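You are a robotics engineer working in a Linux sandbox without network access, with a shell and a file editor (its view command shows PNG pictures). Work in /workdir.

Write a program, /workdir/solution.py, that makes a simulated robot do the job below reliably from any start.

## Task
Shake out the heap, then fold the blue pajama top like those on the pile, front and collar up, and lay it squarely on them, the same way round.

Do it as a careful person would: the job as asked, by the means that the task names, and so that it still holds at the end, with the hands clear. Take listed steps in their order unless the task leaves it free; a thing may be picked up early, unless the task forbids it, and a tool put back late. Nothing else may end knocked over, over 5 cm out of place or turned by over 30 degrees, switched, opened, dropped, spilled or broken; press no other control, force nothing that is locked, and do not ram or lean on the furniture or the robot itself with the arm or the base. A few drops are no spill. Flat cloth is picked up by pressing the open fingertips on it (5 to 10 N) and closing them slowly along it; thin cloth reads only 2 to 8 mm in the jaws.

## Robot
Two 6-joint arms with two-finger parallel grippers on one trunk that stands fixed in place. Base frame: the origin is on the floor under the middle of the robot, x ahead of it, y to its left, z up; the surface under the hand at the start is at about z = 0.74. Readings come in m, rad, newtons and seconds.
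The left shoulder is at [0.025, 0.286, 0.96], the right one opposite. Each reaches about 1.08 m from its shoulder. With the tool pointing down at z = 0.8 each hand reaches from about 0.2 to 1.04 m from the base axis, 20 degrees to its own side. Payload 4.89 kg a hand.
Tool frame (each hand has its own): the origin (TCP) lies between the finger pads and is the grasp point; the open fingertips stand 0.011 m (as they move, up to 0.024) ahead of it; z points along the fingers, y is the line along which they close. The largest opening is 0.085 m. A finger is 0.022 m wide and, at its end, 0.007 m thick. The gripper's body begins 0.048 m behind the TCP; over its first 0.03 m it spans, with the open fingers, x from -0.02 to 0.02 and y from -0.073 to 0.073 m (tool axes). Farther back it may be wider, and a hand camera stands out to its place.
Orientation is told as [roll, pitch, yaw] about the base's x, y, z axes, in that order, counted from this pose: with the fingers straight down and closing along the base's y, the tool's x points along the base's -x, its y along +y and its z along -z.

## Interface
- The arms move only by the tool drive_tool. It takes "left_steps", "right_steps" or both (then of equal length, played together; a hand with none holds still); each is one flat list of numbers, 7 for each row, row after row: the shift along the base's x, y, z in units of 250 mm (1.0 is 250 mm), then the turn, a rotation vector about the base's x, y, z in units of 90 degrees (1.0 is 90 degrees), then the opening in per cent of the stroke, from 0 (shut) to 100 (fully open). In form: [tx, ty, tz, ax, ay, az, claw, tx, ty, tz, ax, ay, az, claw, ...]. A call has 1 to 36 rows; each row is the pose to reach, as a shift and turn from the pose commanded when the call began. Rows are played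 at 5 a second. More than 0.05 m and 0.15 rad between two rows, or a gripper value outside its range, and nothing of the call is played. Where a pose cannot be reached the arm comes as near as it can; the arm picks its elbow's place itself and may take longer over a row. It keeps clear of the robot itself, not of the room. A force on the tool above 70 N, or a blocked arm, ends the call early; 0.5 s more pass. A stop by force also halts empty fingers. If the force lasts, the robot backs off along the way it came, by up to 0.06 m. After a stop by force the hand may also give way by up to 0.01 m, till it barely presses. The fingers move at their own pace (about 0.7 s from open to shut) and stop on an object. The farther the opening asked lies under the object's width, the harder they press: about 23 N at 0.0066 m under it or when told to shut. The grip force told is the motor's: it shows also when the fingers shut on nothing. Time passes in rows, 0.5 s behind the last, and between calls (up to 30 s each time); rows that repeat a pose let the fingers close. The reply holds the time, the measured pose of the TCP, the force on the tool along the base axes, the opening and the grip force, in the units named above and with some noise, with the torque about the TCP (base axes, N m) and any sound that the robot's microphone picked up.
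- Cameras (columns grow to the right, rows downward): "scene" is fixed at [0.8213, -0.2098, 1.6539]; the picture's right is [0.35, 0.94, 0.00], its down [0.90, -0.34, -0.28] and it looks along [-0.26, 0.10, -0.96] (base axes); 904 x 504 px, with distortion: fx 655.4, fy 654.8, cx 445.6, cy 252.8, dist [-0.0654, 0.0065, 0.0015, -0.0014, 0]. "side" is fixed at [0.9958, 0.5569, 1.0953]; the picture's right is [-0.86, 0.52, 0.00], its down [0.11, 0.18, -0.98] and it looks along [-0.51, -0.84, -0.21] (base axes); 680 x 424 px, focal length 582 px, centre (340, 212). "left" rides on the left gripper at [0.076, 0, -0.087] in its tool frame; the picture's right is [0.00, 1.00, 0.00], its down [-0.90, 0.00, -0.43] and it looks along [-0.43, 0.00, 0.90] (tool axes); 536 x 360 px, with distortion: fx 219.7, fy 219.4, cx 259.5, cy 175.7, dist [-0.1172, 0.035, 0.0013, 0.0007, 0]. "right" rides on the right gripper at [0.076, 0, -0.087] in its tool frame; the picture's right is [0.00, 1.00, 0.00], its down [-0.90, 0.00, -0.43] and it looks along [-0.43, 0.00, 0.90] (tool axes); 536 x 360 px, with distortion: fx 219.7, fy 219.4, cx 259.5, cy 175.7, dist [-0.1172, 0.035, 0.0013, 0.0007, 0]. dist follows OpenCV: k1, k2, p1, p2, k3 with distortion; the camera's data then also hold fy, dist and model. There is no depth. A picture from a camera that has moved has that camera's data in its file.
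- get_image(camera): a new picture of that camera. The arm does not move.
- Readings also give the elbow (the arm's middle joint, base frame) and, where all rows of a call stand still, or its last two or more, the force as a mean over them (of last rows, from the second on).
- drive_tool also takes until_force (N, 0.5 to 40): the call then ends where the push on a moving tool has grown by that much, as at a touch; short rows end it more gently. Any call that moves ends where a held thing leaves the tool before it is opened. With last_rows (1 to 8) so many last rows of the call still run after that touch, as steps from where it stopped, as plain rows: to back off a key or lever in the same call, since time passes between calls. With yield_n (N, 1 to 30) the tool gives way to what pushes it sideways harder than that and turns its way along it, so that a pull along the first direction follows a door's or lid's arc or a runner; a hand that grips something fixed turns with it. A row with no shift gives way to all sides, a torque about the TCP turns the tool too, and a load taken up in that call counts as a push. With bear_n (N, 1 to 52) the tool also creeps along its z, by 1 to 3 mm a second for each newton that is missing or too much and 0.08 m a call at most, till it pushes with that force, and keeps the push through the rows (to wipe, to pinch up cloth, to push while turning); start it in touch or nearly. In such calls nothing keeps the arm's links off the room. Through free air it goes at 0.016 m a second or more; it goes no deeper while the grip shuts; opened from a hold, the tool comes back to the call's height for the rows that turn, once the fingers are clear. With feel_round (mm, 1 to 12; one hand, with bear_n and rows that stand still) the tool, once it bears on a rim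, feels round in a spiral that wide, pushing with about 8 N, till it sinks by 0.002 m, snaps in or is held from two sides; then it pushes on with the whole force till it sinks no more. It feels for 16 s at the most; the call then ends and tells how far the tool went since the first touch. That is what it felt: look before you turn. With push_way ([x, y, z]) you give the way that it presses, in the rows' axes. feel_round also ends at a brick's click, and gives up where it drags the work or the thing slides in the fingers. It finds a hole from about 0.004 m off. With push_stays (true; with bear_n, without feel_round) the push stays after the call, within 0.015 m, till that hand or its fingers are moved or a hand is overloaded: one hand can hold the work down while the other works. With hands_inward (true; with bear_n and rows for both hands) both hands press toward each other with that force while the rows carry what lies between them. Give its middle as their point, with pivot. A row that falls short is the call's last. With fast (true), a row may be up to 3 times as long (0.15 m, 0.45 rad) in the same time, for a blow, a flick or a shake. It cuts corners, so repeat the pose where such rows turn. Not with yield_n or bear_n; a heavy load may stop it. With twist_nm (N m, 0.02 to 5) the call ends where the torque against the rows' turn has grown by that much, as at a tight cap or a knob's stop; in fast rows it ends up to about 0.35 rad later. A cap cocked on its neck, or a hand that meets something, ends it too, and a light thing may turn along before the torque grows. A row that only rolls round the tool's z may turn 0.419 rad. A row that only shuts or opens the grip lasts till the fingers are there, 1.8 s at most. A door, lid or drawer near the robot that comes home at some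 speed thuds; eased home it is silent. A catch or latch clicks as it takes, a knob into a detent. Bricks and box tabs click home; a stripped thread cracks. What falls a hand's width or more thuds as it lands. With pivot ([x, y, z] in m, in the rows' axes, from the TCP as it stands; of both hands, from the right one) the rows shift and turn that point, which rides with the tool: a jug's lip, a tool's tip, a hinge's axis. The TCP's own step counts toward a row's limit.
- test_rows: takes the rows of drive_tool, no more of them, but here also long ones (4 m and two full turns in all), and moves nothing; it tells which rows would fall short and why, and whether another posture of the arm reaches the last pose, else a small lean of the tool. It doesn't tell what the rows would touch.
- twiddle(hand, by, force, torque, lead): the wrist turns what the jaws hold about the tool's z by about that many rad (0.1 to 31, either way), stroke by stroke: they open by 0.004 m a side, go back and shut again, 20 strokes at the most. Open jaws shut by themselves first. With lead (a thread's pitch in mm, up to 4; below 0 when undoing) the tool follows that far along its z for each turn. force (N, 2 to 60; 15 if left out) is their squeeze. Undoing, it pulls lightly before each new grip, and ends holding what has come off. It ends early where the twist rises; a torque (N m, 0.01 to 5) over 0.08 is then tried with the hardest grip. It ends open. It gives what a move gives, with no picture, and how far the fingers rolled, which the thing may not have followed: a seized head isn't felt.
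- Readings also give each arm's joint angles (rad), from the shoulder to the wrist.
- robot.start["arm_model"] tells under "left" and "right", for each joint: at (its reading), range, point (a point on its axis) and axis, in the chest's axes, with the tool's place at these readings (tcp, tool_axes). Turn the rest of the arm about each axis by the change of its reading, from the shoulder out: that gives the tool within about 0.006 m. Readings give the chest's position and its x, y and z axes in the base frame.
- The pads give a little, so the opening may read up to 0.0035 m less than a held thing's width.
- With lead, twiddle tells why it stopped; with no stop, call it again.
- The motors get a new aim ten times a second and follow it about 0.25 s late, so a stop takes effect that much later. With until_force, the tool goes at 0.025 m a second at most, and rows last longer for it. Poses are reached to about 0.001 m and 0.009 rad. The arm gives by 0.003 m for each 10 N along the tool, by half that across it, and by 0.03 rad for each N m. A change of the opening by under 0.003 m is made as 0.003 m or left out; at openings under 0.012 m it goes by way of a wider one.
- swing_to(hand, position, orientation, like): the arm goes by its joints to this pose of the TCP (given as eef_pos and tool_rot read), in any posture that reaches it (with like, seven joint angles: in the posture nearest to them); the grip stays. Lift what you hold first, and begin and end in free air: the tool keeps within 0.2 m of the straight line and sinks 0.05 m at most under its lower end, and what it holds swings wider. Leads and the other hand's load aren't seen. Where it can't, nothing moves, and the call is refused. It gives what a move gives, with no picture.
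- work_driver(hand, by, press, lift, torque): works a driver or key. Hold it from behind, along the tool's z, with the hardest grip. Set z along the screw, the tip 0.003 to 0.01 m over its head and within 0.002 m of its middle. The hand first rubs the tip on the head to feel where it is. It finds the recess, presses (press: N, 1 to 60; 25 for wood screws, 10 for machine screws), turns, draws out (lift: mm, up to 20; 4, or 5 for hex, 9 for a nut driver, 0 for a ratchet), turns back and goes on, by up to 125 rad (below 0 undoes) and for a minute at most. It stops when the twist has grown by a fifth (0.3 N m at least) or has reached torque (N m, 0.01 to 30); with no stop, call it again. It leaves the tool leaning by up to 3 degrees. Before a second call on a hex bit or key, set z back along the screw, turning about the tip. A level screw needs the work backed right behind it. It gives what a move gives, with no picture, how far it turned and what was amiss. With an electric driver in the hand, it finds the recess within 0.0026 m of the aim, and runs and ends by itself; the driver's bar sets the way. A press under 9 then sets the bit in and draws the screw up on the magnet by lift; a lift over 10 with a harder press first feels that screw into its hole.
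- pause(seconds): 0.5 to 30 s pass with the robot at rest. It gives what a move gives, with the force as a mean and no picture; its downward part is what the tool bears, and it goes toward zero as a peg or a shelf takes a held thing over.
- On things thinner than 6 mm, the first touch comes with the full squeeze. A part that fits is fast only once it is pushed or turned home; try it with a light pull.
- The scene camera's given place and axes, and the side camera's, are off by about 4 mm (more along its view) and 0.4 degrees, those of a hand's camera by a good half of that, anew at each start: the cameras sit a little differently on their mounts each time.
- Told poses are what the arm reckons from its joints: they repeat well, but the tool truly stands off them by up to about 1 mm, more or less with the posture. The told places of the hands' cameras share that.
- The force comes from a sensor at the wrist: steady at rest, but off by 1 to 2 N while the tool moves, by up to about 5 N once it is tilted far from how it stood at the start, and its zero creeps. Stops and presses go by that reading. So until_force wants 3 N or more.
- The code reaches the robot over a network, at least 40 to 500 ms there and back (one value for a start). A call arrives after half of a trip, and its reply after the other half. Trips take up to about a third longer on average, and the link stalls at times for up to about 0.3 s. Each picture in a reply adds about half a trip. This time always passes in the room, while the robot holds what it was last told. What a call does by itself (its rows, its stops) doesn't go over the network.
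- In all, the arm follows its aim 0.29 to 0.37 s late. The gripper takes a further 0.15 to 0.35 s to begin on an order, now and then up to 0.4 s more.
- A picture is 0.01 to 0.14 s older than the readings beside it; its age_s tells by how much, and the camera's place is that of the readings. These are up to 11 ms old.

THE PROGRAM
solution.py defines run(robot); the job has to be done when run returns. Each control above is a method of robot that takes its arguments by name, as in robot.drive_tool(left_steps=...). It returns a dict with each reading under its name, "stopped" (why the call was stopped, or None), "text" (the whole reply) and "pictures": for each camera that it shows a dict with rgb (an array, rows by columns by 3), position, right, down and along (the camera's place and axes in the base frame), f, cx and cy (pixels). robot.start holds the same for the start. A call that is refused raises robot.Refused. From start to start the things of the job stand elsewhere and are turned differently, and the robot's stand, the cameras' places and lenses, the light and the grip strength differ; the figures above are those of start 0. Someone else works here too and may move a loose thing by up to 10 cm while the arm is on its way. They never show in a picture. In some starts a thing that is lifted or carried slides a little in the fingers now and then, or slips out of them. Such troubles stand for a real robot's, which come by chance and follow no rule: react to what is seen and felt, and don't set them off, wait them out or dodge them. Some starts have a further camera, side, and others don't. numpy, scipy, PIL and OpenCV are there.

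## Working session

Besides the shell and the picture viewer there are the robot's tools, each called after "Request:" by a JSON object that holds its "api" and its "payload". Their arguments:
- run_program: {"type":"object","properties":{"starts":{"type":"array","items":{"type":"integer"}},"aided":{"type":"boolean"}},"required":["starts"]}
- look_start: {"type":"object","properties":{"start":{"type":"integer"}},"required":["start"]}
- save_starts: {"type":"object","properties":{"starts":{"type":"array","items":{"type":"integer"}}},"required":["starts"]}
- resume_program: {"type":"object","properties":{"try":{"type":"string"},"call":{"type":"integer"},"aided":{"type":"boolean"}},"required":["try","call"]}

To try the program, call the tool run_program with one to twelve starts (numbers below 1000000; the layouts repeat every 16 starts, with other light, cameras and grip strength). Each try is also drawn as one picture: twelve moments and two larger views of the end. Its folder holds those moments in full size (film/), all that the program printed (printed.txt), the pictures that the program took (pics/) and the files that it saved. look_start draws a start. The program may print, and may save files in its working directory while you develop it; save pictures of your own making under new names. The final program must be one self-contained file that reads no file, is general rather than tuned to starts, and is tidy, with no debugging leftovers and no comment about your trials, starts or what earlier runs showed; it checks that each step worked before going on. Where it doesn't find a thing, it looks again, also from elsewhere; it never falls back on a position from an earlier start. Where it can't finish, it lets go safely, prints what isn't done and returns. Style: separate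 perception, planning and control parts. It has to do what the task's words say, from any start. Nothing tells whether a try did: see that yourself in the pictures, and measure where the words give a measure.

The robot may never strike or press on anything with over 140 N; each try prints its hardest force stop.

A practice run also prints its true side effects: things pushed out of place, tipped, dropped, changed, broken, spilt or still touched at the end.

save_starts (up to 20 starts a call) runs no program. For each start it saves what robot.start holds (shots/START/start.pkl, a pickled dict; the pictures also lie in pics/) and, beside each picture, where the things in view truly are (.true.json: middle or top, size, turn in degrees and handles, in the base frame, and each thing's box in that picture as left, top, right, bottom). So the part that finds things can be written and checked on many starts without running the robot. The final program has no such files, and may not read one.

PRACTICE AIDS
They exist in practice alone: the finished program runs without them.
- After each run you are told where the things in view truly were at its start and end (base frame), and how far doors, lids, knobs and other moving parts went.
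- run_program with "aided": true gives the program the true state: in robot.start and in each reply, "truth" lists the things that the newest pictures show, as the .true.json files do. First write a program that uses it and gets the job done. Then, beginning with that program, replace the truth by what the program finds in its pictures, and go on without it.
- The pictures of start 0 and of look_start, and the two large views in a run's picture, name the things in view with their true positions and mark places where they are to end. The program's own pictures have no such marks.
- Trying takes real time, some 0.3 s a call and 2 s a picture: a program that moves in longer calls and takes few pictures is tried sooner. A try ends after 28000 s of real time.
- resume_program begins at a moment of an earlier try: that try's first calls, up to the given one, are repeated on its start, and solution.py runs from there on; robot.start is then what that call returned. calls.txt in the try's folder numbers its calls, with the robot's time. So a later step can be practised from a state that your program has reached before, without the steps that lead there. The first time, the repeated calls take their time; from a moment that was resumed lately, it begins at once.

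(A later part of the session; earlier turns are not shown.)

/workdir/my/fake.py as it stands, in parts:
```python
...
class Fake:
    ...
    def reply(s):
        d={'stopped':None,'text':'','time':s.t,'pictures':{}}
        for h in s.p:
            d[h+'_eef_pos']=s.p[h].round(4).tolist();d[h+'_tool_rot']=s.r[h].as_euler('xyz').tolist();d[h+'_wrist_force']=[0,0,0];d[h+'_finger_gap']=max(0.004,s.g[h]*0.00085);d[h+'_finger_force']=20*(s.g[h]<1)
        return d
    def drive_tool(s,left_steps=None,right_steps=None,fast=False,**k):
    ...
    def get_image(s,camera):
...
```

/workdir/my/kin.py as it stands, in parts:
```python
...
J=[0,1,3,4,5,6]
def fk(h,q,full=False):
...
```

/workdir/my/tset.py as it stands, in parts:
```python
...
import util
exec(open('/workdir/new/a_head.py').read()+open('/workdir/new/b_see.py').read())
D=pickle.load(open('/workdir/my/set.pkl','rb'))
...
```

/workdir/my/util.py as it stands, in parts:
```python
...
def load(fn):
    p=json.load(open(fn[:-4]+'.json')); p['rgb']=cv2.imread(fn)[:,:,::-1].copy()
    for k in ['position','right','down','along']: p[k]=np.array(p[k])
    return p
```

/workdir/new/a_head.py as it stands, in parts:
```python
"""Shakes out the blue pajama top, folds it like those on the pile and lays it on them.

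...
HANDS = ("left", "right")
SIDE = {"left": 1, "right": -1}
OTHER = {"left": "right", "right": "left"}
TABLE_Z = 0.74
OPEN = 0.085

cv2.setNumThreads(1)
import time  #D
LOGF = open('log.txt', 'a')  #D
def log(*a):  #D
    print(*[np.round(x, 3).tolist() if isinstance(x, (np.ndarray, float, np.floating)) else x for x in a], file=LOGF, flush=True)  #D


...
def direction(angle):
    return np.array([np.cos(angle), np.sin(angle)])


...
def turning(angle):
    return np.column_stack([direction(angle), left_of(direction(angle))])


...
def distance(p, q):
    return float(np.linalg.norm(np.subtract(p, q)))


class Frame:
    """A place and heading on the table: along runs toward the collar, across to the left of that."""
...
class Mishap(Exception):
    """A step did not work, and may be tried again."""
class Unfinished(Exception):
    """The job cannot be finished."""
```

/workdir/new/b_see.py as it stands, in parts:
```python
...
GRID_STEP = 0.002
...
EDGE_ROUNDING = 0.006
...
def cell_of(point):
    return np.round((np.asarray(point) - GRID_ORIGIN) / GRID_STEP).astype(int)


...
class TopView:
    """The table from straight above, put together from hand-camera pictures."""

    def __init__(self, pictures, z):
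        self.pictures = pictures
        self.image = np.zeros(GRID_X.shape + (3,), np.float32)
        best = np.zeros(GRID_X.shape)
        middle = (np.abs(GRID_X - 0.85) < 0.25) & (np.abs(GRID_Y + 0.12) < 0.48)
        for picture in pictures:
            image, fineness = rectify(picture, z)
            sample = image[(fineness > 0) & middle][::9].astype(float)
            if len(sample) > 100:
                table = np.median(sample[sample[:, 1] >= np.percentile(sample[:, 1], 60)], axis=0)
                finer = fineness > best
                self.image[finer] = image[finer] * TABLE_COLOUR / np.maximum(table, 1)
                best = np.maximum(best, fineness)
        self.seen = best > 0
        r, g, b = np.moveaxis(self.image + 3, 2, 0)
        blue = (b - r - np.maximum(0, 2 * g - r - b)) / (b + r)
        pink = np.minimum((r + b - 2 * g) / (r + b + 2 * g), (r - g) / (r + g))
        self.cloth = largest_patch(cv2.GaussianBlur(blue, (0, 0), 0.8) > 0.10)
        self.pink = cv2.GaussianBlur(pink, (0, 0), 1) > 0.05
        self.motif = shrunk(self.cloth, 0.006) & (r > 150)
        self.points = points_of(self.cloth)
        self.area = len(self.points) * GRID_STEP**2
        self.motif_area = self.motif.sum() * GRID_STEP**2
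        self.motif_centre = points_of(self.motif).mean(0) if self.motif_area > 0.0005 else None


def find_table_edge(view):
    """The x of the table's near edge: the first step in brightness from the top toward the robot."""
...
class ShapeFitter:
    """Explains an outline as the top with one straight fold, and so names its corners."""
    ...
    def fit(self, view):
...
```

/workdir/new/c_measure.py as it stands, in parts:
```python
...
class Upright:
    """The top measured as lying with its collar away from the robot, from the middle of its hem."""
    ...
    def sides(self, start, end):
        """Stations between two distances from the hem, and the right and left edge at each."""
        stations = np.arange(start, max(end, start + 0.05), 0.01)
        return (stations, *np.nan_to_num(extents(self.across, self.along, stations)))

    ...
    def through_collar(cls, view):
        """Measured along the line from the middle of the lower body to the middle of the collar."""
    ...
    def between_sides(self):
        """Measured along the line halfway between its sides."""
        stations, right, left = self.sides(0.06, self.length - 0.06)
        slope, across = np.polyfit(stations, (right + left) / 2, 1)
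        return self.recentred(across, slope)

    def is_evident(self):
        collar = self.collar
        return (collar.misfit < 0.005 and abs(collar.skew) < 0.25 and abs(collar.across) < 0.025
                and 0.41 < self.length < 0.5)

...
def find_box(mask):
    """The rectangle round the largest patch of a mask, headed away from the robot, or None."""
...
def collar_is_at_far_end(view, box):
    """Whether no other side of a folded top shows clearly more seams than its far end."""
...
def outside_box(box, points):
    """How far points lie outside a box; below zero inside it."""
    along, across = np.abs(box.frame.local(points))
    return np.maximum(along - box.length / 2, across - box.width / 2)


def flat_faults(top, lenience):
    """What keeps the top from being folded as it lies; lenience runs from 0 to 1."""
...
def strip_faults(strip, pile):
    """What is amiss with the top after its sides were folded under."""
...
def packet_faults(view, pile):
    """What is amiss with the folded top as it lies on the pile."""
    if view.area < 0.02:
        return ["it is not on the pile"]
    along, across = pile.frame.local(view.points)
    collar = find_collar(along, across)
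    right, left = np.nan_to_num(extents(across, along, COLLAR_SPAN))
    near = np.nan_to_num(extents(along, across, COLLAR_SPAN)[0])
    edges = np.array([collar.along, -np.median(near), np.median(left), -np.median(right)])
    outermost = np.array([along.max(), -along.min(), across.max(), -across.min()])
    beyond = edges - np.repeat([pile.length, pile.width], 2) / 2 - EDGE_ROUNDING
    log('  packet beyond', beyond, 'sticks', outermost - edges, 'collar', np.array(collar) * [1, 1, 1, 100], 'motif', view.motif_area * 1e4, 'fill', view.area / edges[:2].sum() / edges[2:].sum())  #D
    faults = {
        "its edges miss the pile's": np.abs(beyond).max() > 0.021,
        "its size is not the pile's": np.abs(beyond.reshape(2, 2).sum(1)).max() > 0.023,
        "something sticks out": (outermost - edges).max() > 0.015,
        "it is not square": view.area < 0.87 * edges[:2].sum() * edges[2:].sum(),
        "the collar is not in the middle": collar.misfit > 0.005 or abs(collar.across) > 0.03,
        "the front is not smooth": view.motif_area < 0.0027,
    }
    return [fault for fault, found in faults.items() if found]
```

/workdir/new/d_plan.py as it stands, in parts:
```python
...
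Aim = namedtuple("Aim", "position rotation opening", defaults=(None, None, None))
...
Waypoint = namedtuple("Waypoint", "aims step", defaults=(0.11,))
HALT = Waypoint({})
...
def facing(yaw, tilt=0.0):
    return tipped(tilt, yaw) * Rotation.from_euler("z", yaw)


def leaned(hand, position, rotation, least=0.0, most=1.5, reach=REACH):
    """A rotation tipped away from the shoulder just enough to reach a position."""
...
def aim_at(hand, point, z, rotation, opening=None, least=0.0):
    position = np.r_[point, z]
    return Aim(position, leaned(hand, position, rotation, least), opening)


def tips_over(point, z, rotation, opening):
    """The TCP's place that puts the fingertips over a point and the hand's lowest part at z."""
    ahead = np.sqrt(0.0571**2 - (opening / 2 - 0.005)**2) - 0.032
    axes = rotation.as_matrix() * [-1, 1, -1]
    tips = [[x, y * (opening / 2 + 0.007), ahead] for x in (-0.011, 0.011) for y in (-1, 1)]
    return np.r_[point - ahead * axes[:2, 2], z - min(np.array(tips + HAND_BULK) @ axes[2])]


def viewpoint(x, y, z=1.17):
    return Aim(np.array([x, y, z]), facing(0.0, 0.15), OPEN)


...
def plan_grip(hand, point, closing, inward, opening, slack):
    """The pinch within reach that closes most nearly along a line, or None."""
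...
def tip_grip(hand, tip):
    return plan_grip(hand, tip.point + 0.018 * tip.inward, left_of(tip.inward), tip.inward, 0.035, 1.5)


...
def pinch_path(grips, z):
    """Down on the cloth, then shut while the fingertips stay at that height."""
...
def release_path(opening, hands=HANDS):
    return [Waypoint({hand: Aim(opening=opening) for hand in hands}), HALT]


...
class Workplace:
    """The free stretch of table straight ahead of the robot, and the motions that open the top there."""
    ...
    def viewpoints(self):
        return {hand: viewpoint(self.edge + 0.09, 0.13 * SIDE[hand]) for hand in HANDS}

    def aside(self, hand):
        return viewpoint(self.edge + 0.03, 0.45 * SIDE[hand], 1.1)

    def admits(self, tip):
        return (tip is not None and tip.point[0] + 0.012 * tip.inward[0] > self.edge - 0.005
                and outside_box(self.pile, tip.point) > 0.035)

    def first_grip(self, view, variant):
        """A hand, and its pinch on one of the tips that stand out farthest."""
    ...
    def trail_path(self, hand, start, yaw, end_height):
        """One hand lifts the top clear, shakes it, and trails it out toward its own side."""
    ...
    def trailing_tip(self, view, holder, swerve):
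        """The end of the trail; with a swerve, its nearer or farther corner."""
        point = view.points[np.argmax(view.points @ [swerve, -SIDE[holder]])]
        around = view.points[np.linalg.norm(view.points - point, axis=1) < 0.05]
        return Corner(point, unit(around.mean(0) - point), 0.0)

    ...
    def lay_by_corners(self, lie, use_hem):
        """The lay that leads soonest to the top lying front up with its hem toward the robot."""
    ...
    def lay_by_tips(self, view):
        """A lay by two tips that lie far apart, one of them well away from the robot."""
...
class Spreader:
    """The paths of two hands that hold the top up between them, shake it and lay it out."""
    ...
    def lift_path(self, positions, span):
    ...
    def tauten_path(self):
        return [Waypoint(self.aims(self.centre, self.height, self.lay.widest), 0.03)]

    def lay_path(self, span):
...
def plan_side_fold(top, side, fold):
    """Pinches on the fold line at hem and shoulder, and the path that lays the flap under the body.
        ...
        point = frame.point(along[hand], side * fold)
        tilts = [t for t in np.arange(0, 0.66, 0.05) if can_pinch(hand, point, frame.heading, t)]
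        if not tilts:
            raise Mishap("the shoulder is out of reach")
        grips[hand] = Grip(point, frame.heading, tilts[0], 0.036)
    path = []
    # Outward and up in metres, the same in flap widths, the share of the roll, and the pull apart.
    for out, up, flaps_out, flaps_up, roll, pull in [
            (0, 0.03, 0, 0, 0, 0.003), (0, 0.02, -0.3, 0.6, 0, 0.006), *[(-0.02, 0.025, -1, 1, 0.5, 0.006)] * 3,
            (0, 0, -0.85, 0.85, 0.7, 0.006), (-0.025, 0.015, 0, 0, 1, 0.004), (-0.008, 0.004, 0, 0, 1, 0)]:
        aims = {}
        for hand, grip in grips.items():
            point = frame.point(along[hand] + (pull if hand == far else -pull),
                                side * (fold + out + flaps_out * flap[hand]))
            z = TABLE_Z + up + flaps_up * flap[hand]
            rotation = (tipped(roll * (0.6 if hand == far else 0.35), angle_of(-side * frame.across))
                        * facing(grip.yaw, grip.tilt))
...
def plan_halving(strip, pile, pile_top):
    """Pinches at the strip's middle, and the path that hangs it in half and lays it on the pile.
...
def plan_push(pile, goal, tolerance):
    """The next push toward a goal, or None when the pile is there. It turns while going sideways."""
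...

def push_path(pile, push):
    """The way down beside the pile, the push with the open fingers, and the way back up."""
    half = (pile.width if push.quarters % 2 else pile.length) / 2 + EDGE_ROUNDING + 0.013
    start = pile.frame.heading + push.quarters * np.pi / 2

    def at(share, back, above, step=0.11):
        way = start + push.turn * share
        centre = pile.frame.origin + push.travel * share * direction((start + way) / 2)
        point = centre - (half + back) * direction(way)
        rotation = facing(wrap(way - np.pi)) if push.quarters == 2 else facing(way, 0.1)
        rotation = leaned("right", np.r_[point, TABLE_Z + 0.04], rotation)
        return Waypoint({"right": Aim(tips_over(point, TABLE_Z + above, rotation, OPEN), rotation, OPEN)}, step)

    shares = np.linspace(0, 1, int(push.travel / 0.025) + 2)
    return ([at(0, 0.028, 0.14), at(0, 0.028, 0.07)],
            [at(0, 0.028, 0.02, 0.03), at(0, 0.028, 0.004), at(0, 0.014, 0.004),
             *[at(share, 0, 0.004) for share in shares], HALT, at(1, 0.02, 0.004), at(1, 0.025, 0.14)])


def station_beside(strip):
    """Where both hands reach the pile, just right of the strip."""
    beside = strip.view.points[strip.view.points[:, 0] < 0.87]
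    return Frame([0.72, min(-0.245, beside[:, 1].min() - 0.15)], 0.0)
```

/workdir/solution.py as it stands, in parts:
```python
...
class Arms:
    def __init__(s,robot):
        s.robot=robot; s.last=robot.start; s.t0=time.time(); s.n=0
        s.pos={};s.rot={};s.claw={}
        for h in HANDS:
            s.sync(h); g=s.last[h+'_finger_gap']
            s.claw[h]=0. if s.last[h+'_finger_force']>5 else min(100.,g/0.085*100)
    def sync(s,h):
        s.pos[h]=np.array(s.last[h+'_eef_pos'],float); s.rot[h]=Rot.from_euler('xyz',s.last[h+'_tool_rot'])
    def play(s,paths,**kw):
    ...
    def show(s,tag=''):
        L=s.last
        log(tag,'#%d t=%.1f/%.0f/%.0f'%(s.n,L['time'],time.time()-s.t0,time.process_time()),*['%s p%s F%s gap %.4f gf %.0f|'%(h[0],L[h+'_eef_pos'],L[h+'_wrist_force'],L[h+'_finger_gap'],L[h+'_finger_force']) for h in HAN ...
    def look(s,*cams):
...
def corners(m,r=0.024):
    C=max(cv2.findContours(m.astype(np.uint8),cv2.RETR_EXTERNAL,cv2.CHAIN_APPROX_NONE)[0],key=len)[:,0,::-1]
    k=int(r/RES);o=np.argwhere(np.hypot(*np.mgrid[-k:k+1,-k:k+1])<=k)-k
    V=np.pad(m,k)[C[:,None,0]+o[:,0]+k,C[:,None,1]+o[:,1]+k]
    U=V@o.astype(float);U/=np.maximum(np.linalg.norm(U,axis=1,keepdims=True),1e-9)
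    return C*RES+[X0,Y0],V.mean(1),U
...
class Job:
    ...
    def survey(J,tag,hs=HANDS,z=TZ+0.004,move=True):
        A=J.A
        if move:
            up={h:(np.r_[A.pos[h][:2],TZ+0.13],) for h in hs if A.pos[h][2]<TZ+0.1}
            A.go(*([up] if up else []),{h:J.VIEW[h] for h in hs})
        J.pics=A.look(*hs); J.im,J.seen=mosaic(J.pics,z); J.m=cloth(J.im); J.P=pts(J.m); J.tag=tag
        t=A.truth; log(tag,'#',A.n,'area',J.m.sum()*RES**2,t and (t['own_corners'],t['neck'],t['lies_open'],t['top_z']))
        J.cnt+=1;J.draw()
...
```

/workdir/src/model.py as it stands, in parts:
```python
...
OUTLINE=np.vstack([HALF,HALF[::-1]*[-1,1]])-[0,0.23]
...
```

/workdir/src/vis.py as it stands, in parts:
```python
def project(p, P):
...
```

```bash
cd /workdir/new; python3 - <<'E'
s=open('d_plan.py').read()
s=s.replace("*[(-0.02, 0.025, -1, 1, 0.5, 0.006)] * 3","*[(-0.02, 0.025, -1, 1, 0.5, 0.006)] * 5")
a=s.index('def push_path');b=s.index('def station_beside')
s=s[:a]+'''def push_paths(pile, push):
    """The way to the pile's side, the way down there, and the push with the open fingers."""
    half = (pile.width if push.quarters % 2 else pile.length) / 2 + EDGE_ROUNDING + 0.013
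    start = pile.frame.heading + push.quarters * np.pi / 2
    from_beyond = push.quarters == 2
    low = 0.01 if from_beyond else 0.004

    def at(share, back, above, step=0.11):
        way = start + push.turn * share
        centre = pile.frame.origin + push.travel * share * direction((start + way) / 2)
        point = centre - (half + back) * direction(way)
        rotation = facing(pile.frame.heading) if from_beyond else facing(way, 0.1)
        rotation = leaned("right", tips_over(point, TABLE_Z + above, rotation, OPEN), rotation)
        return Waypoint({"right": Aim(tips_over(point, TABLE_Z + above, rotation, OPEN), rotation, OPEN)}, step)

    shares = np.linspace(0, 1, int(push.travel / 0.025) + 2)
    return ([at(0, 0.028, 0.14), at(0, 0.028, 0.06)],
            [at(0, 0.028, low, 0.02)],
            [at(0, 0.014, low), *[at(share, 0, low) for share in shares], HALT, at(1, 0.02, low)])


'''+s[b:]
open('d_plan.py','w').write(s)
E
cat > e_control.py <<'E'
# ======================================================================================
# Control
# ======================================================================================


class Arms:
    """Plays waypoints on the two arms and keeps track of what they were last told."""

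    def __init__(self, robot):
        self.robot, self.reading = robot, robot.start
        self.aims = {hand: self.measured(hand, min(self.gap(hand), OPEN)) for hand in HANDS}
        self.calls = 0  #D
        self.truth = None  #D

    def measured(self, hand, opening):
        return Aim(np.array(self.reading[hand + "_eef_pos"], float),
                   Rotation.from_euler("xyz", self.reading[hand + "_tool_rot"]), opening)

    def position(self, hand):
        return self.aims[hand].position

    def gap(self, hand):
        return self.reading[hand + "_finger_gap"]

    def holds(self, hand):
        return self.aims[hand].opening == 0 and self.gap(hand) > 0.0012

    def rows(self, path, most_turn):
        """For each hand that moves, its aim in every row."""
        now = {hand: self.aims[hand] for hand in HANDS if any(hand in waypoint.aims for waypoint in path)}
        rows = {hand: [] for hand in now}
        for waypoint in path:
            goals = {hand: Aim(*(old if new is None else new for old, new in zip(aim, waypoint.aims.get(hand, aim))))
                     for hand, aim in now.items()}
            turns = {hand: (goals[hand].rotation * aim.rotation.inv()).as_rotvec() for hand, aim in now.items()}
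            count = 1 + int(max(max(distance(goals[hand].position, aim.position) / waypoint.step,
                                    np.linalg.norm(turns[hand]) / most_turn) for hand, aim in now.items()))
            for hand, aim in now.items():
                for share in np.arange(1, count) / count:
                    position = aim.position + share * (goals[hand].position - aim.position)
                    rotation = Rotation.from_rotvec(share * turns[hand]) * aim.rotation
                    rows[hand].append(Aim(position, leaned(hand, position, rotation, most=0.16, reach=0.808),
                                          aim.opening + share * (goals[hand].opening - aim.opening)))
                rows[hand].append(goals[hand])
            now = goals
        return rows

    def steps(self, hand, rows):
        start = self.aims[hand]
        return [float(value) for row in rows for value in (
            *(row.position - start.position) / 0.25,
            *(row.rotation * start.rotation.inv()).as_rotvec() / (np.pi / 2),
            np.clip(row.opening / OPEN * 100, 0, 100))]

    def play(self, rows, **options):
        """Returns why the rows were not played to their end, or None."""
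        for first in range(0, max(map(len, rows.values())), 36):
            part = {hand: aims[first:first + 36] for hand, aims in rows.items()}
            try:
                self.reading = self.robot.drive_tool(
                    **{hand + "_steps": self.steps(hand, aims) for hand, aims in part.items()}, **options)
            except self.robot.Refused as refusal:
                log('  REFUSED', refusal)  #D
                return str(refusal)
            self.calls += 1  #D
            short = any(distance(aims[-1].position, self.reading[hand + "_eef_pos"]) > 0.02
                        for hand, aims in part.items())
            if short or self.reading["stopped"]:
                log('  stop', self.reading['stopped'] or self.reading['text'][:400].replace('\n', ' / '), *[(h, np.round(a[-1].position, 3).tolist(), self.reading[h + '_eef_pos']) for h, a in part.items()])  #D
                for hand in part:
                    shut = self.reading[hand + "_finger_force"] > 5 and self.gap(hand) < 0.02
                    self.aims[hand] = self.measured(hand, 0.0 if shut else min(self.gap(hand), OPEN))
                return self.reading["stopped"] or "an arm fell short"
            self.aims.update({hand: aims[-1] for hand, aims in part.items()})
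        return None

    def move(self, path):
        trouble = self.play(self.rows(path, 0.29), fast=True)
        if trouble:
            raise Mishap(trouble)

    def feel(self, path, force):
        """Moves slowly until the force grows by so much, and tells whether it did."""
        trouble = self.play(self.rows(path, 0.07), until_force=force)
        if trouble and "as much as was asked" not in trouble:
            raise Mishap(trouble)
        return bool(trouble)

    def pinch(self, grips, z=TABLE_Z, before=()):
        log('  pinch', *[(h, np.round(np.r_[g.point, g.yaw, g.tilt], 3).tolist()) for h, g in grips.items()])  #D
        self.move([*before, *pinch_path(grips, z)])
        self.show('pinched')  #D
        if not all(self.holds(hand) for hand in grips):
            raise Mishap("a pinch came up empty")

    def go_free(self, aims):
        """Takes empty hands up from the table and to their aims; singly, if they hinder each other."""
        for attempt in range(4):
            for hands in [list(aims)] if attempt < 2 else [[hand] for hand in aims]:
                rise = {hand: Aim(np.r_[self.position(hand)[:2], max(self.position(hand)[2], TABLE_Z + 0.14)])
                        for hand in hands}
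                path = [Waypoint(rise), Waypoint({hand: aims[hand] for hand in hands})]
                if self.play(self.rows(path, 0.29), fast=True) and attempt >= 2:
                    self.swing(hands[0], aims[hands[0]])
            errors = {hand: distance(aim.position, self.reading[hand + "_eef_pos"]) for hand, aim in aims.items()}
            if max(errors.values()) < 0.02:
                for hand, error in errors.items():
                    if error > 0.0015:
                        log('  drift', hand, error)  #D
                        self.aims[hand] = self.measured(hand, aims[hand].opening)
                return
        raise Unfinished("an arm is blocked")

    def swing(self, hand, aim):
        if self.position(hand)[2] < TABLE_Z + 0.12:
            return
        try:
            self.reading = self.robot.swing_to(
                hand=hand, position=aim.position.tolist(), orientation=aim.rotation.as_euler("xyz").tolist(),
                like=list(self.robot.start[hand + "_joint angles"]))
        except self.robot.Refused:
            return
        self.calls += 1  #D
        self.aims[hand] = self.measured(hand, self.aims[hand].opening)

    def pictures(self, hands):
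        self.calls += len(hands)  #D
        replies = [self.robot.get_image(camera=hand) for hand in hands]  #D
        self.truth = {t['name']: t for r in replies for t in r.get('truth') or []}  #D
        return [reply["pictures"][hand] for reply, hand in zip(replies, hands)]  #D
        return [self.robot.get_image(camera=hand)["pictures"][hand] for hand in hands]
#D
    def show(self, tag):  #D
        L = self.reading  #D
        log(' ', tag, '#%d t=%.0f' % (self.calls, L['time']), *['%s p%s F%s gap %.4f|' % (h[0], L[h + '_eef_pos'], L[h + '_wrist_force'], self.gap(h)) for h in HANDS])  #D


class Job:
    """The steps of the job, each checked in a new picture before the next."""

    def __init__(self, robot):
        self.arms = Arms(robot)
        self.fitter = ShapeFitter()
        self.place = None
        self.pile_top = TABLE_Z + 0.04
        self.pile_home = None
        self.pile_is_away = False
        self.hangs = 0
        self.undone = ["the top is not shaken out, folded and laid on the pile"]
        self.count = 0  #D

    def dump(self, tag, view, marks=(), centre=None):  #D
        self.count += 1  #D
        T = self.arms.truth or {}  #D
        t = T.get('blue pajama top')  #D
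        log('v%02d' % self.count, tag, '#%d t=%.0f cpu %.0f' % (self.arms.calls, self.arms.reading['time'], time.process_time()), 'area', view.area, t and (t['own_corners'], t['neck'], t['lies_open'], t['top_z']) or '', *([(n[7:11], v['centre'], v['yaw']) for n, v in T.items() if 'folded' in n] if centre is not None else []))  #D
        im = np.clip(view.image, 0, 255).astype(np.uint8)  #D
        for p in getattr(view, 'polys', ()): cv2.polylines(im, [cell_of(p)[:, ::-1].astype(np.int32)], True, (0, 255, 0), 1)  #D
        for p, s in (list(zip(t['own_corners'] + [t['neck']], 'HHSSN')) if t and centre is None else []) + list(marks):  #D
            c = cell_of(p[:2]); cv2.circle(im, (int(c[1]), int(c[0])), 2, (255, 0, 0), -1); cv2.putText(im, s, (int(c[1]) + 3, int(c[0])), 0, 0.4, (255, 255, 0), 1)  #D
        c = cell_of([0.8, -0.03] if centre is None else centre)  #D
        cv2.imwrite('v%02d_%s.png' % (self.count, tag), cv2.getRectSubPix(im, (420, 340), (float(c[1]), float(c[0])))[:, :, ::-1])  #D
#D
    # ---- Looking ----

    def look(self, aims, z=TABLE_Z + 0.005):
        self.arms.go_free(aims)
        return TopView(self.arms.pictures(list(aims)), z)

    def search(self, found, what, first=None):
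        """Looks from one pair of places after another until a view shows what is sought."""
        places = [{"left": viewpoint(x, left, z), "right": viewpoint(x, right, z)}
                  for x, left, right, z in [(0.58, 0.25, -0.35, 1.17), (0.68, 0.0, -0.55, 1.22),
                                            (0.55, 0.45, -0.1, 1.25)]]
        for aims in ([first] if first else []) + places:
            view = self.look(aims)
            if found(view):
                return view
        raise Unfinished(what + " was not found")

    def survey(self):
        if self.arms.reading["time"] > TIME_ALLOWED:
            raise Unfinished("the top did not come to lie right in many attempts")
        return self.search(lambda view: view.area > 0.012, "the blue top", self.place.viewpoints())

    def look_down_on(self, point, z):
        return self.look({"right": aim_at("right", point - [0.08, 0], 1.06, facing(0.0), OPEN)}, z)

    def find_pile(self, expected, loaded=False):
        """Measures the pile from straight above; with the top on it, by the top."""
        def box_in(view):
            return find_box(view.cloth if loaded else view.pink)

        for _ in range(4):
            view = self.look_down_on(expected, self.pile_top + (0.012 if loaded else -EDGE_ROUNDING))
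            box = box_in(view) or box_in(self.search(box_in, "the pile"))
            if distance(box.frame.origin, expected) < 0.06:
                self.dump('pile', view, centre=box.frame.origin)  #D
                log('  box', box.frame.origin, box.frame.heading, box.length, box.width)  #D
                return box, view
            expected = box.frame.origin
        raise Unfinished("the pile was not found")

    def locate_pile(self, expected, loaded=False):
        self.place.pile = self.place.pile._replace(frame=self.find_pile(expected, loaded)[0].frame)

    def get_bearings(self):
        """Finds the heap, the table's edge and the pile, and feels how high the pile is."""
        view = self.search(lambda v: v.area > 0.012 and find_box(v.pink) and find_table_edge(v),
                           "the heap, the pile or the table's edge")
        self.dump('start', view)  #D
        edge, centre = find_table_edge(view), find_box(view.pink).frame.origin
        self.arms.go_free({"right": Aim(np.r_[centre, TABLE_Z + 0.11], facing(0.0), OPEN)})
        if self.arms.feel([Waypoint({"right": Aim(np.r_[centre, TABLE_Z + 0.025])}, 0.02)], 4):
            self.pile_top = self.arms.position("right")[2] - 0.01
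        log('edge', edge, 'pile top', self.pile_top)  #D
        pile, view = self.find_pile(centre)
        if not collar_is_at_far_end(view, pile):
            raise Unfinished("the pile's collars do not point away from the robot")
        self.place = Workplace(edge, pile)

    # ---- Sliding the pile ----

    def slide_pile(self, goal, tolerance, loaded=False):
        for _ in range(7):
            pile = self.place.pile
            push = plan_push(pile, goal, tolerance)
            if push is None:
                return
            log('push', *push, 'goal', goal.origin, goal.heading)  #D
            if not self.pile_is_away:
                self.pile_home, self.pile_is_away = pile.frame, True
            approach, descent, stroke = push_paths(pile, push)
            expected = pile.frame.origin
            try:
                self.arms.move([Waypoint({"left": self.place.aside("left"), **approach[0].aims}), *approach[1:]])
                if self.arms.feel(descent, 6):
                    raise Mishap("the fingers came down on something")
                expected = expected + push.travel * direction(
                    pile.frame.heading + push.quarters * np.pi / 2 + push.turn / 2)
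                self.arms.move(stroke)
            except Mishap as mishap:
                print("Pushing the pile was cut short:", mishap)
            self.locate_pile(expected, loaded)
        raise Mishap("the pile does not slide where it should")

    def make_room(self):
        """Slides the pile out of the workplace if it stands in it."""
        pile = self.place.pile
        leftmost = max(pile.frame.point(end * pile.length / 2, pile.width / 2)[1] for end in (-1, 1))
        if leftmost > -0.31:
            self.slide_pile(Frame(pile.frame.point(0, -0.35 - leftmost), pile.frame.heading), 0.03)

    def return_pile(self, loaded):
        if self.pile_is_away:
            self.slide_pile(self.pile_home, 0.02, loaded)
            self.pile_is_away = False

    # ---- Shaking out ----

    def let_go(self):
        """Lowers whatever is still held onto the workplace and opens both hands."""
        holders = [hand for hand in HANDS if self.arms.holds(hand) and self.arms.position(hand)[2] > TABLE_Z + 0.1]
        try:
            if holders:
                free = {hand: self.place.aside(hand) for hand in HANDS if hand not in holders}
                points = {hand: [self.place.edge + 0.22, 0.08 + 0.12 * SIDE[hand]] for hand in holders}
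                yaws = {hand: np.clip(self.arms.aims[hand].rotation.as_euler("xyz")[2], -1.6, 1.6)
                        for hand in holders}
                self.arms.move([Waypoint(free), *[
                    Waypoint({hand: aim_at(hand, points[hand], TABLE_Z + above, facing(yaws[hand]))
                              for hand in holders}) for above in (0.42, 0.08)]])
        except Mishap as mishap:
            print("Lowering the top was cut short:", mishap)
        self.arms.play(self.arms.rows(release_path(0.05), 0.29), fast=True)

    def hang_from_corners(self, view):
        """Hangs the top from its lowest point in turn, until the hands hold two opposite corners."""
        arms, place = self.arms, self.place
        choice = place.first_grip(view, self.hangs)
        self.hangs += 1
        if choice is None:
            raise Unfinished("no part of the top can be pinched")
        hand, grip = choice
        arms.pinch({hand: grip}, before=[Waypoint({OTHER[hand]: place.aside(OTHER[hand])})])
        for turn in range(5):
            other = OTHER[hand]
            arms.move([*release_path(0.045, [other]),
                       *place.trail_path(hand, arms.position(hand), grip.yaw, 0.18 if turn else 0.12)])
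            view = TopView(arms.pictures([other]), TABLE_Z + 0.005)
            if view.area < 0.01 or not arms.holds(hand):
                raise Mishap("the top slipped out of the hand")
            chord = distance(arms.position(hand), np.r_[place.trailing_tip(view, hand, 0).point, TABLE_Z + 0.02])
            opposite = chord > (0.445 if turn else 0.47) or turn == 4
            tip = place.trailing_tip(view, hand, 0 if opposite or not turn else 0.9 * (-1)**(turn + self.hangs))
            held, grip = grip, tip_grip(other, tip)
            self.dump('trail', view, [(tip.point, 'x')])  #D
            log('  chord', chord)  #D
            if grip is None or not place.admits(tip):
                raise Mishap("the end of the top is out of reach")
            arms.pinch({other: grip})
            if opposite:
                held = held._replace(yaw=np.clip(held.yaw, -0.8, 0.8), inward=-SIDE[hand] * np.pi / 2)
                self.spread(place.lay("tips", {hand: held, other: grip}), chord - 0.03)
                return
            hand = other

    def spread(self, lay, span):
        """With both hands holding: lifts the top, draws it taut, shakes it and lays it out."""
        arms, spreader = self.arms, Spreader(lay, self.place.edge)
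        arms.move(spreader.lift_path({hand: arms.position(hand) for hand in HANDS}, span))
        arms.feel(spreader.tauten_path(), 3)
        arms.show('taut')  #D
        if not all(arms.holds(hand) for hand in HANDS):
            raise Mishap("the top slipped out of a hand")
        arms.move(spreader.lay_path(arms.position("left")[1] - arms.position("right")[1] - 0.014))

    def choose_lay(self, view, top, history):
        """The next lay, given the names of those since the last hang; None to hang the top again."""
        if view.area < 0.06 or len(history) > 6:
            return None
        lie = top.lie() if history[-1:] == ["hem"] and top.is_evident() else self.fitter.fit(view)
        log('  lie', lie.match, lie.front_up, [c and np.round(c.point, 2).tolist() for c in lie.corners])  #D
        hem = lie.corners[::3]
        clean_hem = all(hem) and distance(hem[0].point, hem[1].point) > 0.3
        use_hem = history[-1:] != ["hem"] or (clean_hem and history[-2:] != ["hem", "hem"])
        lay = self.place.lay_by_corners(lie, use_hem) if lie.match > 0.88 else None
        if lay is None and "tips" not in history:
            lay = self.place.lay_by_tips(view)
        return lay

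    def shake_out(self):
        """Works the top until it lies flat, front up, with its hem toward the robot."""
        history, hem_lays = None, 0
        while True:
            view = self.survey()
            top = Upright.through_collar(view)
            faults = flat_faults(top, min(hem_lays / 4, 1))
            if not faults:
                self.dump('flat', view)  #D
                return top
            try:
                if self.lies_on_pile(view):
                    self.take_off_pile(view)
                    continue
                lay = None if history is None else self.choose_lay(view, top, history)
                self.dump('open', view, [(g.point, h[0]) for h, g in lay.grips.items()] if lay else [])  #D
                log('  ->', (lay.name, lay.toward) if lay else 'hang', faults)  #D
                if lay is None:
                    self.make_room()
                    history = []
                    self.hang_from_corners(view)
                else:
                    history.append(lay.name)
                    hem_lays += lay.name == "hem"
                    self.arms.pinch(lay.grips)
                    self.spread(lay, min(distance(*(g.point for g in lay.grips.values())) - 0.03, 0.42))
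            except Mishap as mishap:
                log('  MISHAP', mishap)  #D
                print("Shaking out was cut short:", mishap)
                self.let_go()

    def lies_on_pile(self, view):
        return (outside_box(self.place.pile, view.points) < -0.03).sum() * GRID_STEP**2 > 0.003

    def take_off_pile(self, view):
        """Lifts the top off the pile and puts it down in the workplace."""
        pile = self.place.pile
        points = TopView(view.pictures, self.pile_top + 0.01).points
        point = points[np.argmin(outside_box(pile, points))]
        grip = plan_grip("right", point, pile.frame.across, pile.frame.along, 0.05, 1.5)
        if grip is None:
            raise Unfinished("the top lies out of reach on the pile")
        self.arms.pinch({"right": grip}, self.pile_top + 0.004, [Waypoint({"left": self.place.aside("left")})])
        self.arms.move([Waypoint({"right": aim_at("right", point, self.pile_top + 0.45, facing(grip.yaw))}, 0.07)])
        self.let_go()
        self.locate_pile(pile.frame.origin)

    # ---- Folding ----

    def fold_sides(self, top):
        """Folds each side under, and again if it still sticks out."""
        fold = self.place.pile.width / 2 - 0.012
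        for side in (1, -1):
            for _ in range(3):
                grips, path = plan_side_fold(top, side, fold)
                self.arms.pinch(grips)
                self.arms.move(path)
                top = Upright(self.survey(), top.frame)
                self.dump('side', top.view, [(g.point, h[0]) for h, g in grips.items()])  #D
                log('  edge', np.int32(top.sides(0.01, top.length - 0.04)[2 if side > 0 else 1] * 1000), 'collar', np.array(top.collar))  #D
                if not top.is_evident():
                    raise Mishap("the top came out of shape")
                if (side * top.across).max() < fold + 0.036:
                    break
        return top

    def check_strip(self, top):
        strip = top.between_sides()
        faults = strip_faults(strip, self.place.pile)
        if faults:
            raise Mishap(", ".join(faults))
        return strip

    def lay_on_pile(self, strip):
        """Halves the strip and lays it on the pile; returns what is amiss with the result."""
        self.locate_pile(self.place.pile.frame.origin)
        self.slide_pile(station_beside(strip), 0.025)
        view = self.survey()
        self.dump('strip', view)  #D
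        strip, pile = self.check_strip(Upright.through_collar(view)), self.place.pile
        grips, path = plan_halving(strip, pile, self.pile_top)
        self.arms.pinch(grips)
        self.arms.move(path)
        self.arms.go_free({"left": self.place.aside("left")})
        view = self.look_down_on(pile.frame.origin, self.pile_top + 0.012)
        self.dump('laid', view, centre=pile.frame.origin)  #D
        return packet_faults(view, pile)

    def do(self):
        self.get_bearings()
        while self.undone:
            try:
                strip = self.check_strip(self.fold_sides(self.shake_out()))
                self.undone = self.lay_on_pile(strip)
                log('RESULT', self.undone)  #D
                if self.undone and self.arms.reading["time"] > TIME_ALLOWED - TIME_FOR_A_FOLD:
                    break
            except Mishap as mishap:
                log('  MISHAP', mishap)  #D
                print("Folding was cut short:", mishap)
                self.let_go()

    def tidy_up(self):
        """Leaves the pile where it stood, and the hands empty and clear."""
        if self.place is None:
            return
        if any(self.arms.holds(hand) for hand in HANDS):
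            self.let_go()
        if self.pile_is_away:
            view = self.look_down_on(self.place.pile.frame.origin, self.pile_top + 0.012)
            self.return_pile(self.lies_on_pile(view))
        self.arms.go_free({hand: self.place.aside(hand) for hand in HANDS})


def run(robot):
    job = Job(robot)
    for stage in (job.do, job.tidy_up):
        try:
            stage()
        except (Mishap, Unfinished) as trouble:
            job.undone.append(str(trouble))
    if job.pile_is_away:
        job.undone.append("the pile is not back in its place")
    log('END', job.undone, job.arms.reading['time'])  #D
    print("Not done: " + "; ".join(job.undone) if job.undone else "The top lies folded on the pile.")
E
python3 - <<'E'
s=open('/workdir/new/a_head.py').read()
s=s.replace('''OPEN = 0.085
''','''OPEN = 0.085
# Seconds after which no further attempt is begun, and what one attempt takes.
TIME_ALLOWED = 1200
TIME_FOR_A_FOLD = 250
TIME_ALLOWED = 330  #D
''')
open('/workdir/new/a_head.py','w').write(s)
E
cat > /workdir/my/build.sh <<'E'
#!/bin/bash
# build.sh [final]
cd /workdir/new
if [ "$1" = final ]; then cat a_head.py b_see.py c_measure.py d_plan.py e_control.py | grep -v '#D$' > ../solution.py
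else cat a_head.py b_see.py c_measure.py d_plan.py e_control.py $2 > ../solution.py; fi
python3 -m py_compile ../solution.py && wc -l ../solution.py
E
chmod +x /workdir/my/build.sh; /workdir/my/build.sh; cat /tmp/t.py | head -30; cat /workdir/runs/007_start11/calls.txt | tail -22 | cut -c1-200
```

```text
1323 ../solution.py
import sys,os
sys.path.insert(0,'/workdir/my');sys.path.insert(0,'/workdir');os.makedirs('/tmp/fk',exist_ok=True);os.chdir('/tmp/fk');os.system('rm -f *')
import fake,solution as S,util,glob,numpy as np,cv2,time
def world(f,polys):
    p=dict(position=np.array([0.8,0,3.]),right=np.array([0,1.,0]),down=np.array([1.,0,0]),along=np.array([0,0,-1.]),f=1130.,cx=600,cy=300)
    im=np.full((600,1200,3),(200,188,158),np.uint8);im[:160]=(100,90,80)
    def fill(P,c): cv2.fillPoly(im,[util.project(p,np.c_[P,np.full(len(P),.745)]).astype(np.int32)],c)
    fill(np.array([[.65,-.6],[.89,-.6],[.89,-.4],[.65,-.4]]),(190,120,125))
    for P in polys: fill(P,(60,75,125))
    p['rgb']=im;f.world=p
for n in [1,4,6]:
    f=fake.Fake(n);J=S.Job(f);J.var=n;J.setup();print('==',n,J.xn,J.yl,J.yc)
    L=J.hang();print('hang',f.t);J.spread(0.4,0.4,'toward',0.53);print('spread',f.t)
    flat=S.OUTLINE[:,::-1]+[J.xn+0.26,J.yc];world(f,[flat]);J.survey('x');B=S.body_frame(J.m);print(B['O'],B['b'],B['length'],B['width']);cn=S.corners(J.m);J.polys=();J.marks=[]
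    Sl=[S.snap(cn,flat[i]) for i in(3,12)];H=[S.snap(cn,flat[i]) for i in(0,15)]
    for w in['aside','away']: print(w,J.by_tips(Sl,0.35,w),f.t);J.survey('x')
    print('hem',J.by_hem(H,np.array([1,0.])),f.t);J.survey('x')
    for s in(1,-1): print('side',J.fold_side(B,s),f.t);J.survey('x')
    world(f,[np.array([[0,-.1],[.46,-.1],[.46,.1],[0,.1]])+B['O']]);J.survey('x');print('half',J.fold_half(B),f.t)
    world(f,[np.array([[.05,-.1],[.29,-.1],[.29,.1],[.05,.1]])+B['O']]);J.survey('x');J.carry();print('carry',f.t)
    rot=S.OUTLINE+[J.xn+0.2,0.22];world(f,[rot]);J.survey('x');cn=S.corners(J.m);print('hem rot',J.by_hem([S.snap(cn,rot[i]) for i in(0,15)],np.array([0,1.])),f.t)
    J.hemlaid=False;world(f,[flat]);J.survey('x');J.open_up();print('loop',f.t,time.process_time())
68 184.4 s drive_tool
69 186.4 s drive_tool
70 188.3 s drive_tool
71 188.4 s get_image
72 188.6 s get_image
73 192.0 s drive_tool
74 194.3 s drive_tool
75 195.5 s drive_tool
76 195.5 s get_image
77 195.7 s get_image
78 201.1 s drive_tool
79 202.4 s drive_tool
80 205.4 s drive_tool
81 205.5 s get_image
82 205.7 s get_image
83 208.4 s drive_tool
84 210.8 s drive_tool
85 213.1 s drive_tool
86 214.0 s drive_tool
87 215.9 s drive_tool
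88 216.0 s get_image
89 216.2 s get_image
```

```bash
cd /workdir/new; python3 - <<'E'
s=open('e_control.py').read()
s=s.replace('''        if self.arms.reading["time"] > TIME_ALLOWED:
            raise Unfinished("the top did not come to lie right in many attempts")
        return self.search''','''        return self.search''')
s=s.replace('''        history, hem_lays = None, 0
        while True:
''','''        history, hem_lays = None, 0
        while self.arms.reading["time"] < TIME_ALLOWED:
''')
s=s.replace('''                print("Shaking out was cut short:", mishap)
                self.let_go()
''','''                print("Shaking out was cut short:", mishap)
                self.let_go()
        raise Unfinished("it did not come to lie flat in many attempts")
''')
s=s.replace('''        self.undone = ["the top is not shaken out, folded and laid on the pile"]
''','''        self.undone = [NOT_FOLDED]
''')
s=s.replace('''                if self.undone and self.arms.reading["time"] > TIME_ALLOWED - TIME_FOR_A_FOLD:
                    break
''','''                if not self.undone or self.arms.reading["time"] > TIME_ALLOWED - TIME_FOR_A_FOLD:
                    return
                print("The top will be folded again:", ", ".join(self.undone))
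                self.undone = [NOT_FOLDED]
''').replace('''        while self.undone:
''','''        while True:
''')
open('e_control.py','w').write(s)
s=open('a_head.py').read()
s=s.replace('''TIME_ALLOWED = 330  #D
''','''TIME_ALLOWED = 330  #D
NOT_FOLDED = "the top is not shaken out, folded and laid on the pile"
''')
open('a_head.py','w').write(s)
E
/workdir/my/build.sh
cat > /workdir/my/dry.py <<'E'
import sys,os
sys.path.insert(0,'/workdir/my');sys.path.insert(0,'/workdir');os.makedirs('/tmp/fk',exist_ok=True);os.chdir('/tmp/fk');os.system('rm -f *')
import fake,kin,solution as S,util,glob,numpy as np,cv2,time,json
class W:
    def __init__(s,n):
        s.f=fake.Fake(n);T=json.load(open(glob.glob(f'/workdir/shots/{n}/pics/*scene.true.json')[0]));T=T if isinstance(T,list) else T['things']
        s.pile=S.Frame(T[1]['centre'][:2],np.radians(T[1]['yaw']+90));s.edge=0.57 if n in(4,6,8) else 0.52
        s.polys=[np.array(T[0]['centre'][:2])+0.1*np.array([S.direction(a) for a in np.arange(0,6.2,1.26)])];s.motif=None;s.loaded=False;s.draw()
        old=s.f.drive_tool;s.clear=9
        def dt(**k):
            r=old(**k)
            if all(q is not None for q in s.f.q.values()):
                P=[]
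                for h in S.HANDS:
                    p,A,pts,ax=kin.fk(h,s.f.q[h],True);pts=np.vstack([pts[2:],p-0.1*A[:,2]]);P.append(np.vstack([np.linspace(a,b,12) for a,b in zip(pts,pts[1:])]))
                s.clear=min(s.clear,np.linalg.norm(P[0][:,None]-P[1],axis=2).min())
            return r
        s.f.drive_tool=dt
    def draw(s):
        p=dict(position=np.array([0.8,0,3.]),right=np.array([0,1.,0]),down=np.array([1.,0,0]),along=np.array([0,0,-1.]),f=1130.,cx=600,cy=300)
        im=np.full((600,1200,3),(200,188,158),np.uint8);im[:int(300+(s.edge-0.8)*501)]=(100,90,80)
        def fill(P,c): cv2.fillPoly(im,[util.project(p,np.c_[P,np.full(len(P),.745)]).astype(np.int32)],c)
        fill(np.array([s.pile.point(a*.122,b*.108) for a,b in((1,1),(1,-1),(-1,-1),(-1,1))]),(60,75,125) if s.loaded else (190,120,125))
        for P in s.polys: fill(P,(60,75,125))
        if s.motif is not None: fill(s.motif+0.03*np.array([[1,1],[1,-1],[-1,-1],[-1,1]]),(240,230,150))
        p['rgb']=im;s.f.world=p
pp=S.push_paths
def hook(pile,push):
    a=w.pile.heading+push.quarters*np.pi/2+push.turn/2;w.pile=S.Frame(w.pile.origin+push.travel*S.direction(a),w.pile.heading+push.turn);w.draw()
    P=pp(pile,push);print('   push',np.round(push,2),'->',w.pile.origin.round(3),round(w.pile.heading,2),'lean %.2f'%np.arccos(-P[1][0].aims['right'].rotation.apply(S.DOWN)[2]));return P
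S.push_paths=hook
S.collar_is_at_far_end=lambda *a:True
fit=S.ShapeFitter();S.ShapeFitter=lambda:fit
for n in map(int,sys.argv[2:]):
    w=W(n);J=S.Job(w.f);J.get_bearings();print('==',n,J.place.edge,J.place.pile.frame.origin,J.place.pile[1:],w.f.t)
    J.make_room()
    hem=max(w.edge+0.01,0.555);flat=S.OUTLINE+[hem+0.23,0]
    if 'o' in sys.argv[1]:
        J.hang_from_corners(J.survey());print('hang',w.f.t)
        for rot,front in ((0,1),(0,0),(1.57,1),(-1.57,1),(1.57,0),(3.14,1),(3.14,0),(0.6,1),(2.4,1)):
            c=np.array([w.edge+0.26,0]);w.polys=[S.OUTLINE@S.turning(rot).T+c];w.motif=c+0.085*S.direction(rot) if front else None;w.draw()
            v=J.survey();lay=J.choose_lay(v,S.Upright.through_collar(v),[]);t=w.f.t;w.clear=9
            if lay: J.arms.pinch(lay.grips);J.spread(lay,0.3)
            print(rot,front,lay and (lay.name,lay.toward,[g.point.round(2) for g in lay.grips.values()]),round(w.f.t-t),'clear %.2f'%w.clear)
    w.polys=[np.c_[flat[:,0],flat[:,1].clip(-.21,.21)]];w.motif=np.array([hem+0.3,0]);w.draw()
    top=J.shake_out()
    for side in (1,-1):
        g,p=S.plan_side_fold(top,side,0.088);w.clear=9;J.arms.pinch(g);J.arms.move(p);J.survey();print('side',w.f.t,'clear %.2f'%w.clear,[round(x.tilt,2) for x in g.values()])
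    w.polys=[np.c_[flat[:,0],flat[:,1].clip(-.097,.097)]];w.draw();w.clear=9
    print(J.lay_on_pile(J.check_strip(S.Upright(J.survey(),top.frame))),w.f.t,'clear %.2f'%w.clear)
    w.polys=[];w.motif=None;w.loaded=True;w.draw();J.tidy_up();print('end',w.f.t,time.process_time())
    if 't' in sys.argv[1]: J.take_off_pile.__func__(type('X',(S.Job,),{'locate_pile':lambda *a:0})) if 0 else None
E
cd /workdir; python3 my/dry.py o 8 2>&1 | tail -60
```

```text
1325 ../solution.py
== 8 0.5680000000000001 [ 0.88160479 -0.3899883 ] (0.22814041376113892, 0.202662855386734) 7.5
   push [-1.    0.08  0.  ] -> [ 0.91  -0.469] 0.19 lean 0.10
hang 48.300000000000004
0 1 ('hem', True, [array([0.61, 0.15]), array([ 0.61, -0.15])]) 11 clear 0.29
0 0 ('side', False, [array([ 0.61, -0.15]), array([ 0.92, -0.24])]) 13 clear 0.25
1.57 1 ('hem', True, [array([ 0.68, -0.22]), array([ 0.97, -0.22])]) 12 clear 0.22
-1.57 1 ('hem', True, [array([0.98, 0.22]), array([0.68, 0.22])]) 12 clear 0.22
1.57 0 ('side', False, [array([0.59, 0.09]), array([ 0.68, -0.22])]) 12 clear 0.31
3.14 1 ('sleeves', False, [array([0.73, 0.24]), array([ 0.73, -0.24])]) 12 clear 0.31
3.14 0 ('hem', True, [array([1.05, 0.15]), array([ 1.05, -0.15])]) 11 clear 0.30
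0.6 1 ('sleeves', False, [array([0.77, 0.25]), array([ 1.04, -0.15])]) 13 clear 0.31
2.4 1 ('side', True, [array([ 0.59, -0.12]), array([ 0.89, -0.26])]) 13 clear 0.26
side 194.80000000000007 clear 0.19 [np.float64(0.45), np.float64(0.0)]
side 205.10000000000008 clear 0.19 [np.float64(0.0), np.float64(0.45)]
   push [ 1.    0.25 -0.19] -> [ 0.885 -0.217] -0.0 lean 0.10
   push [-1.    0.03  0.  ] -> [ 0.885 -0.246] -0.0 lean 0.10
   push [2.   0.15 0.  ] -> [ 0.734 -0.246] -0.0 lean 0.40
["its edges miss the pile's", "its size is not the pile's", 'something sticks out', 'the collar is not in the middle', 'the front is not smooth'] 254.4000000000002 clear 0.19
   push [0.   0.15 0.  ] -> [ 0.88  -0.246] -0.0 lean 0.10
   push [-1.    0.14  0.19] -> [ 0.894 -0.389] 0.19 lean 0.10
end 272.7000000000003 11.452944941
```

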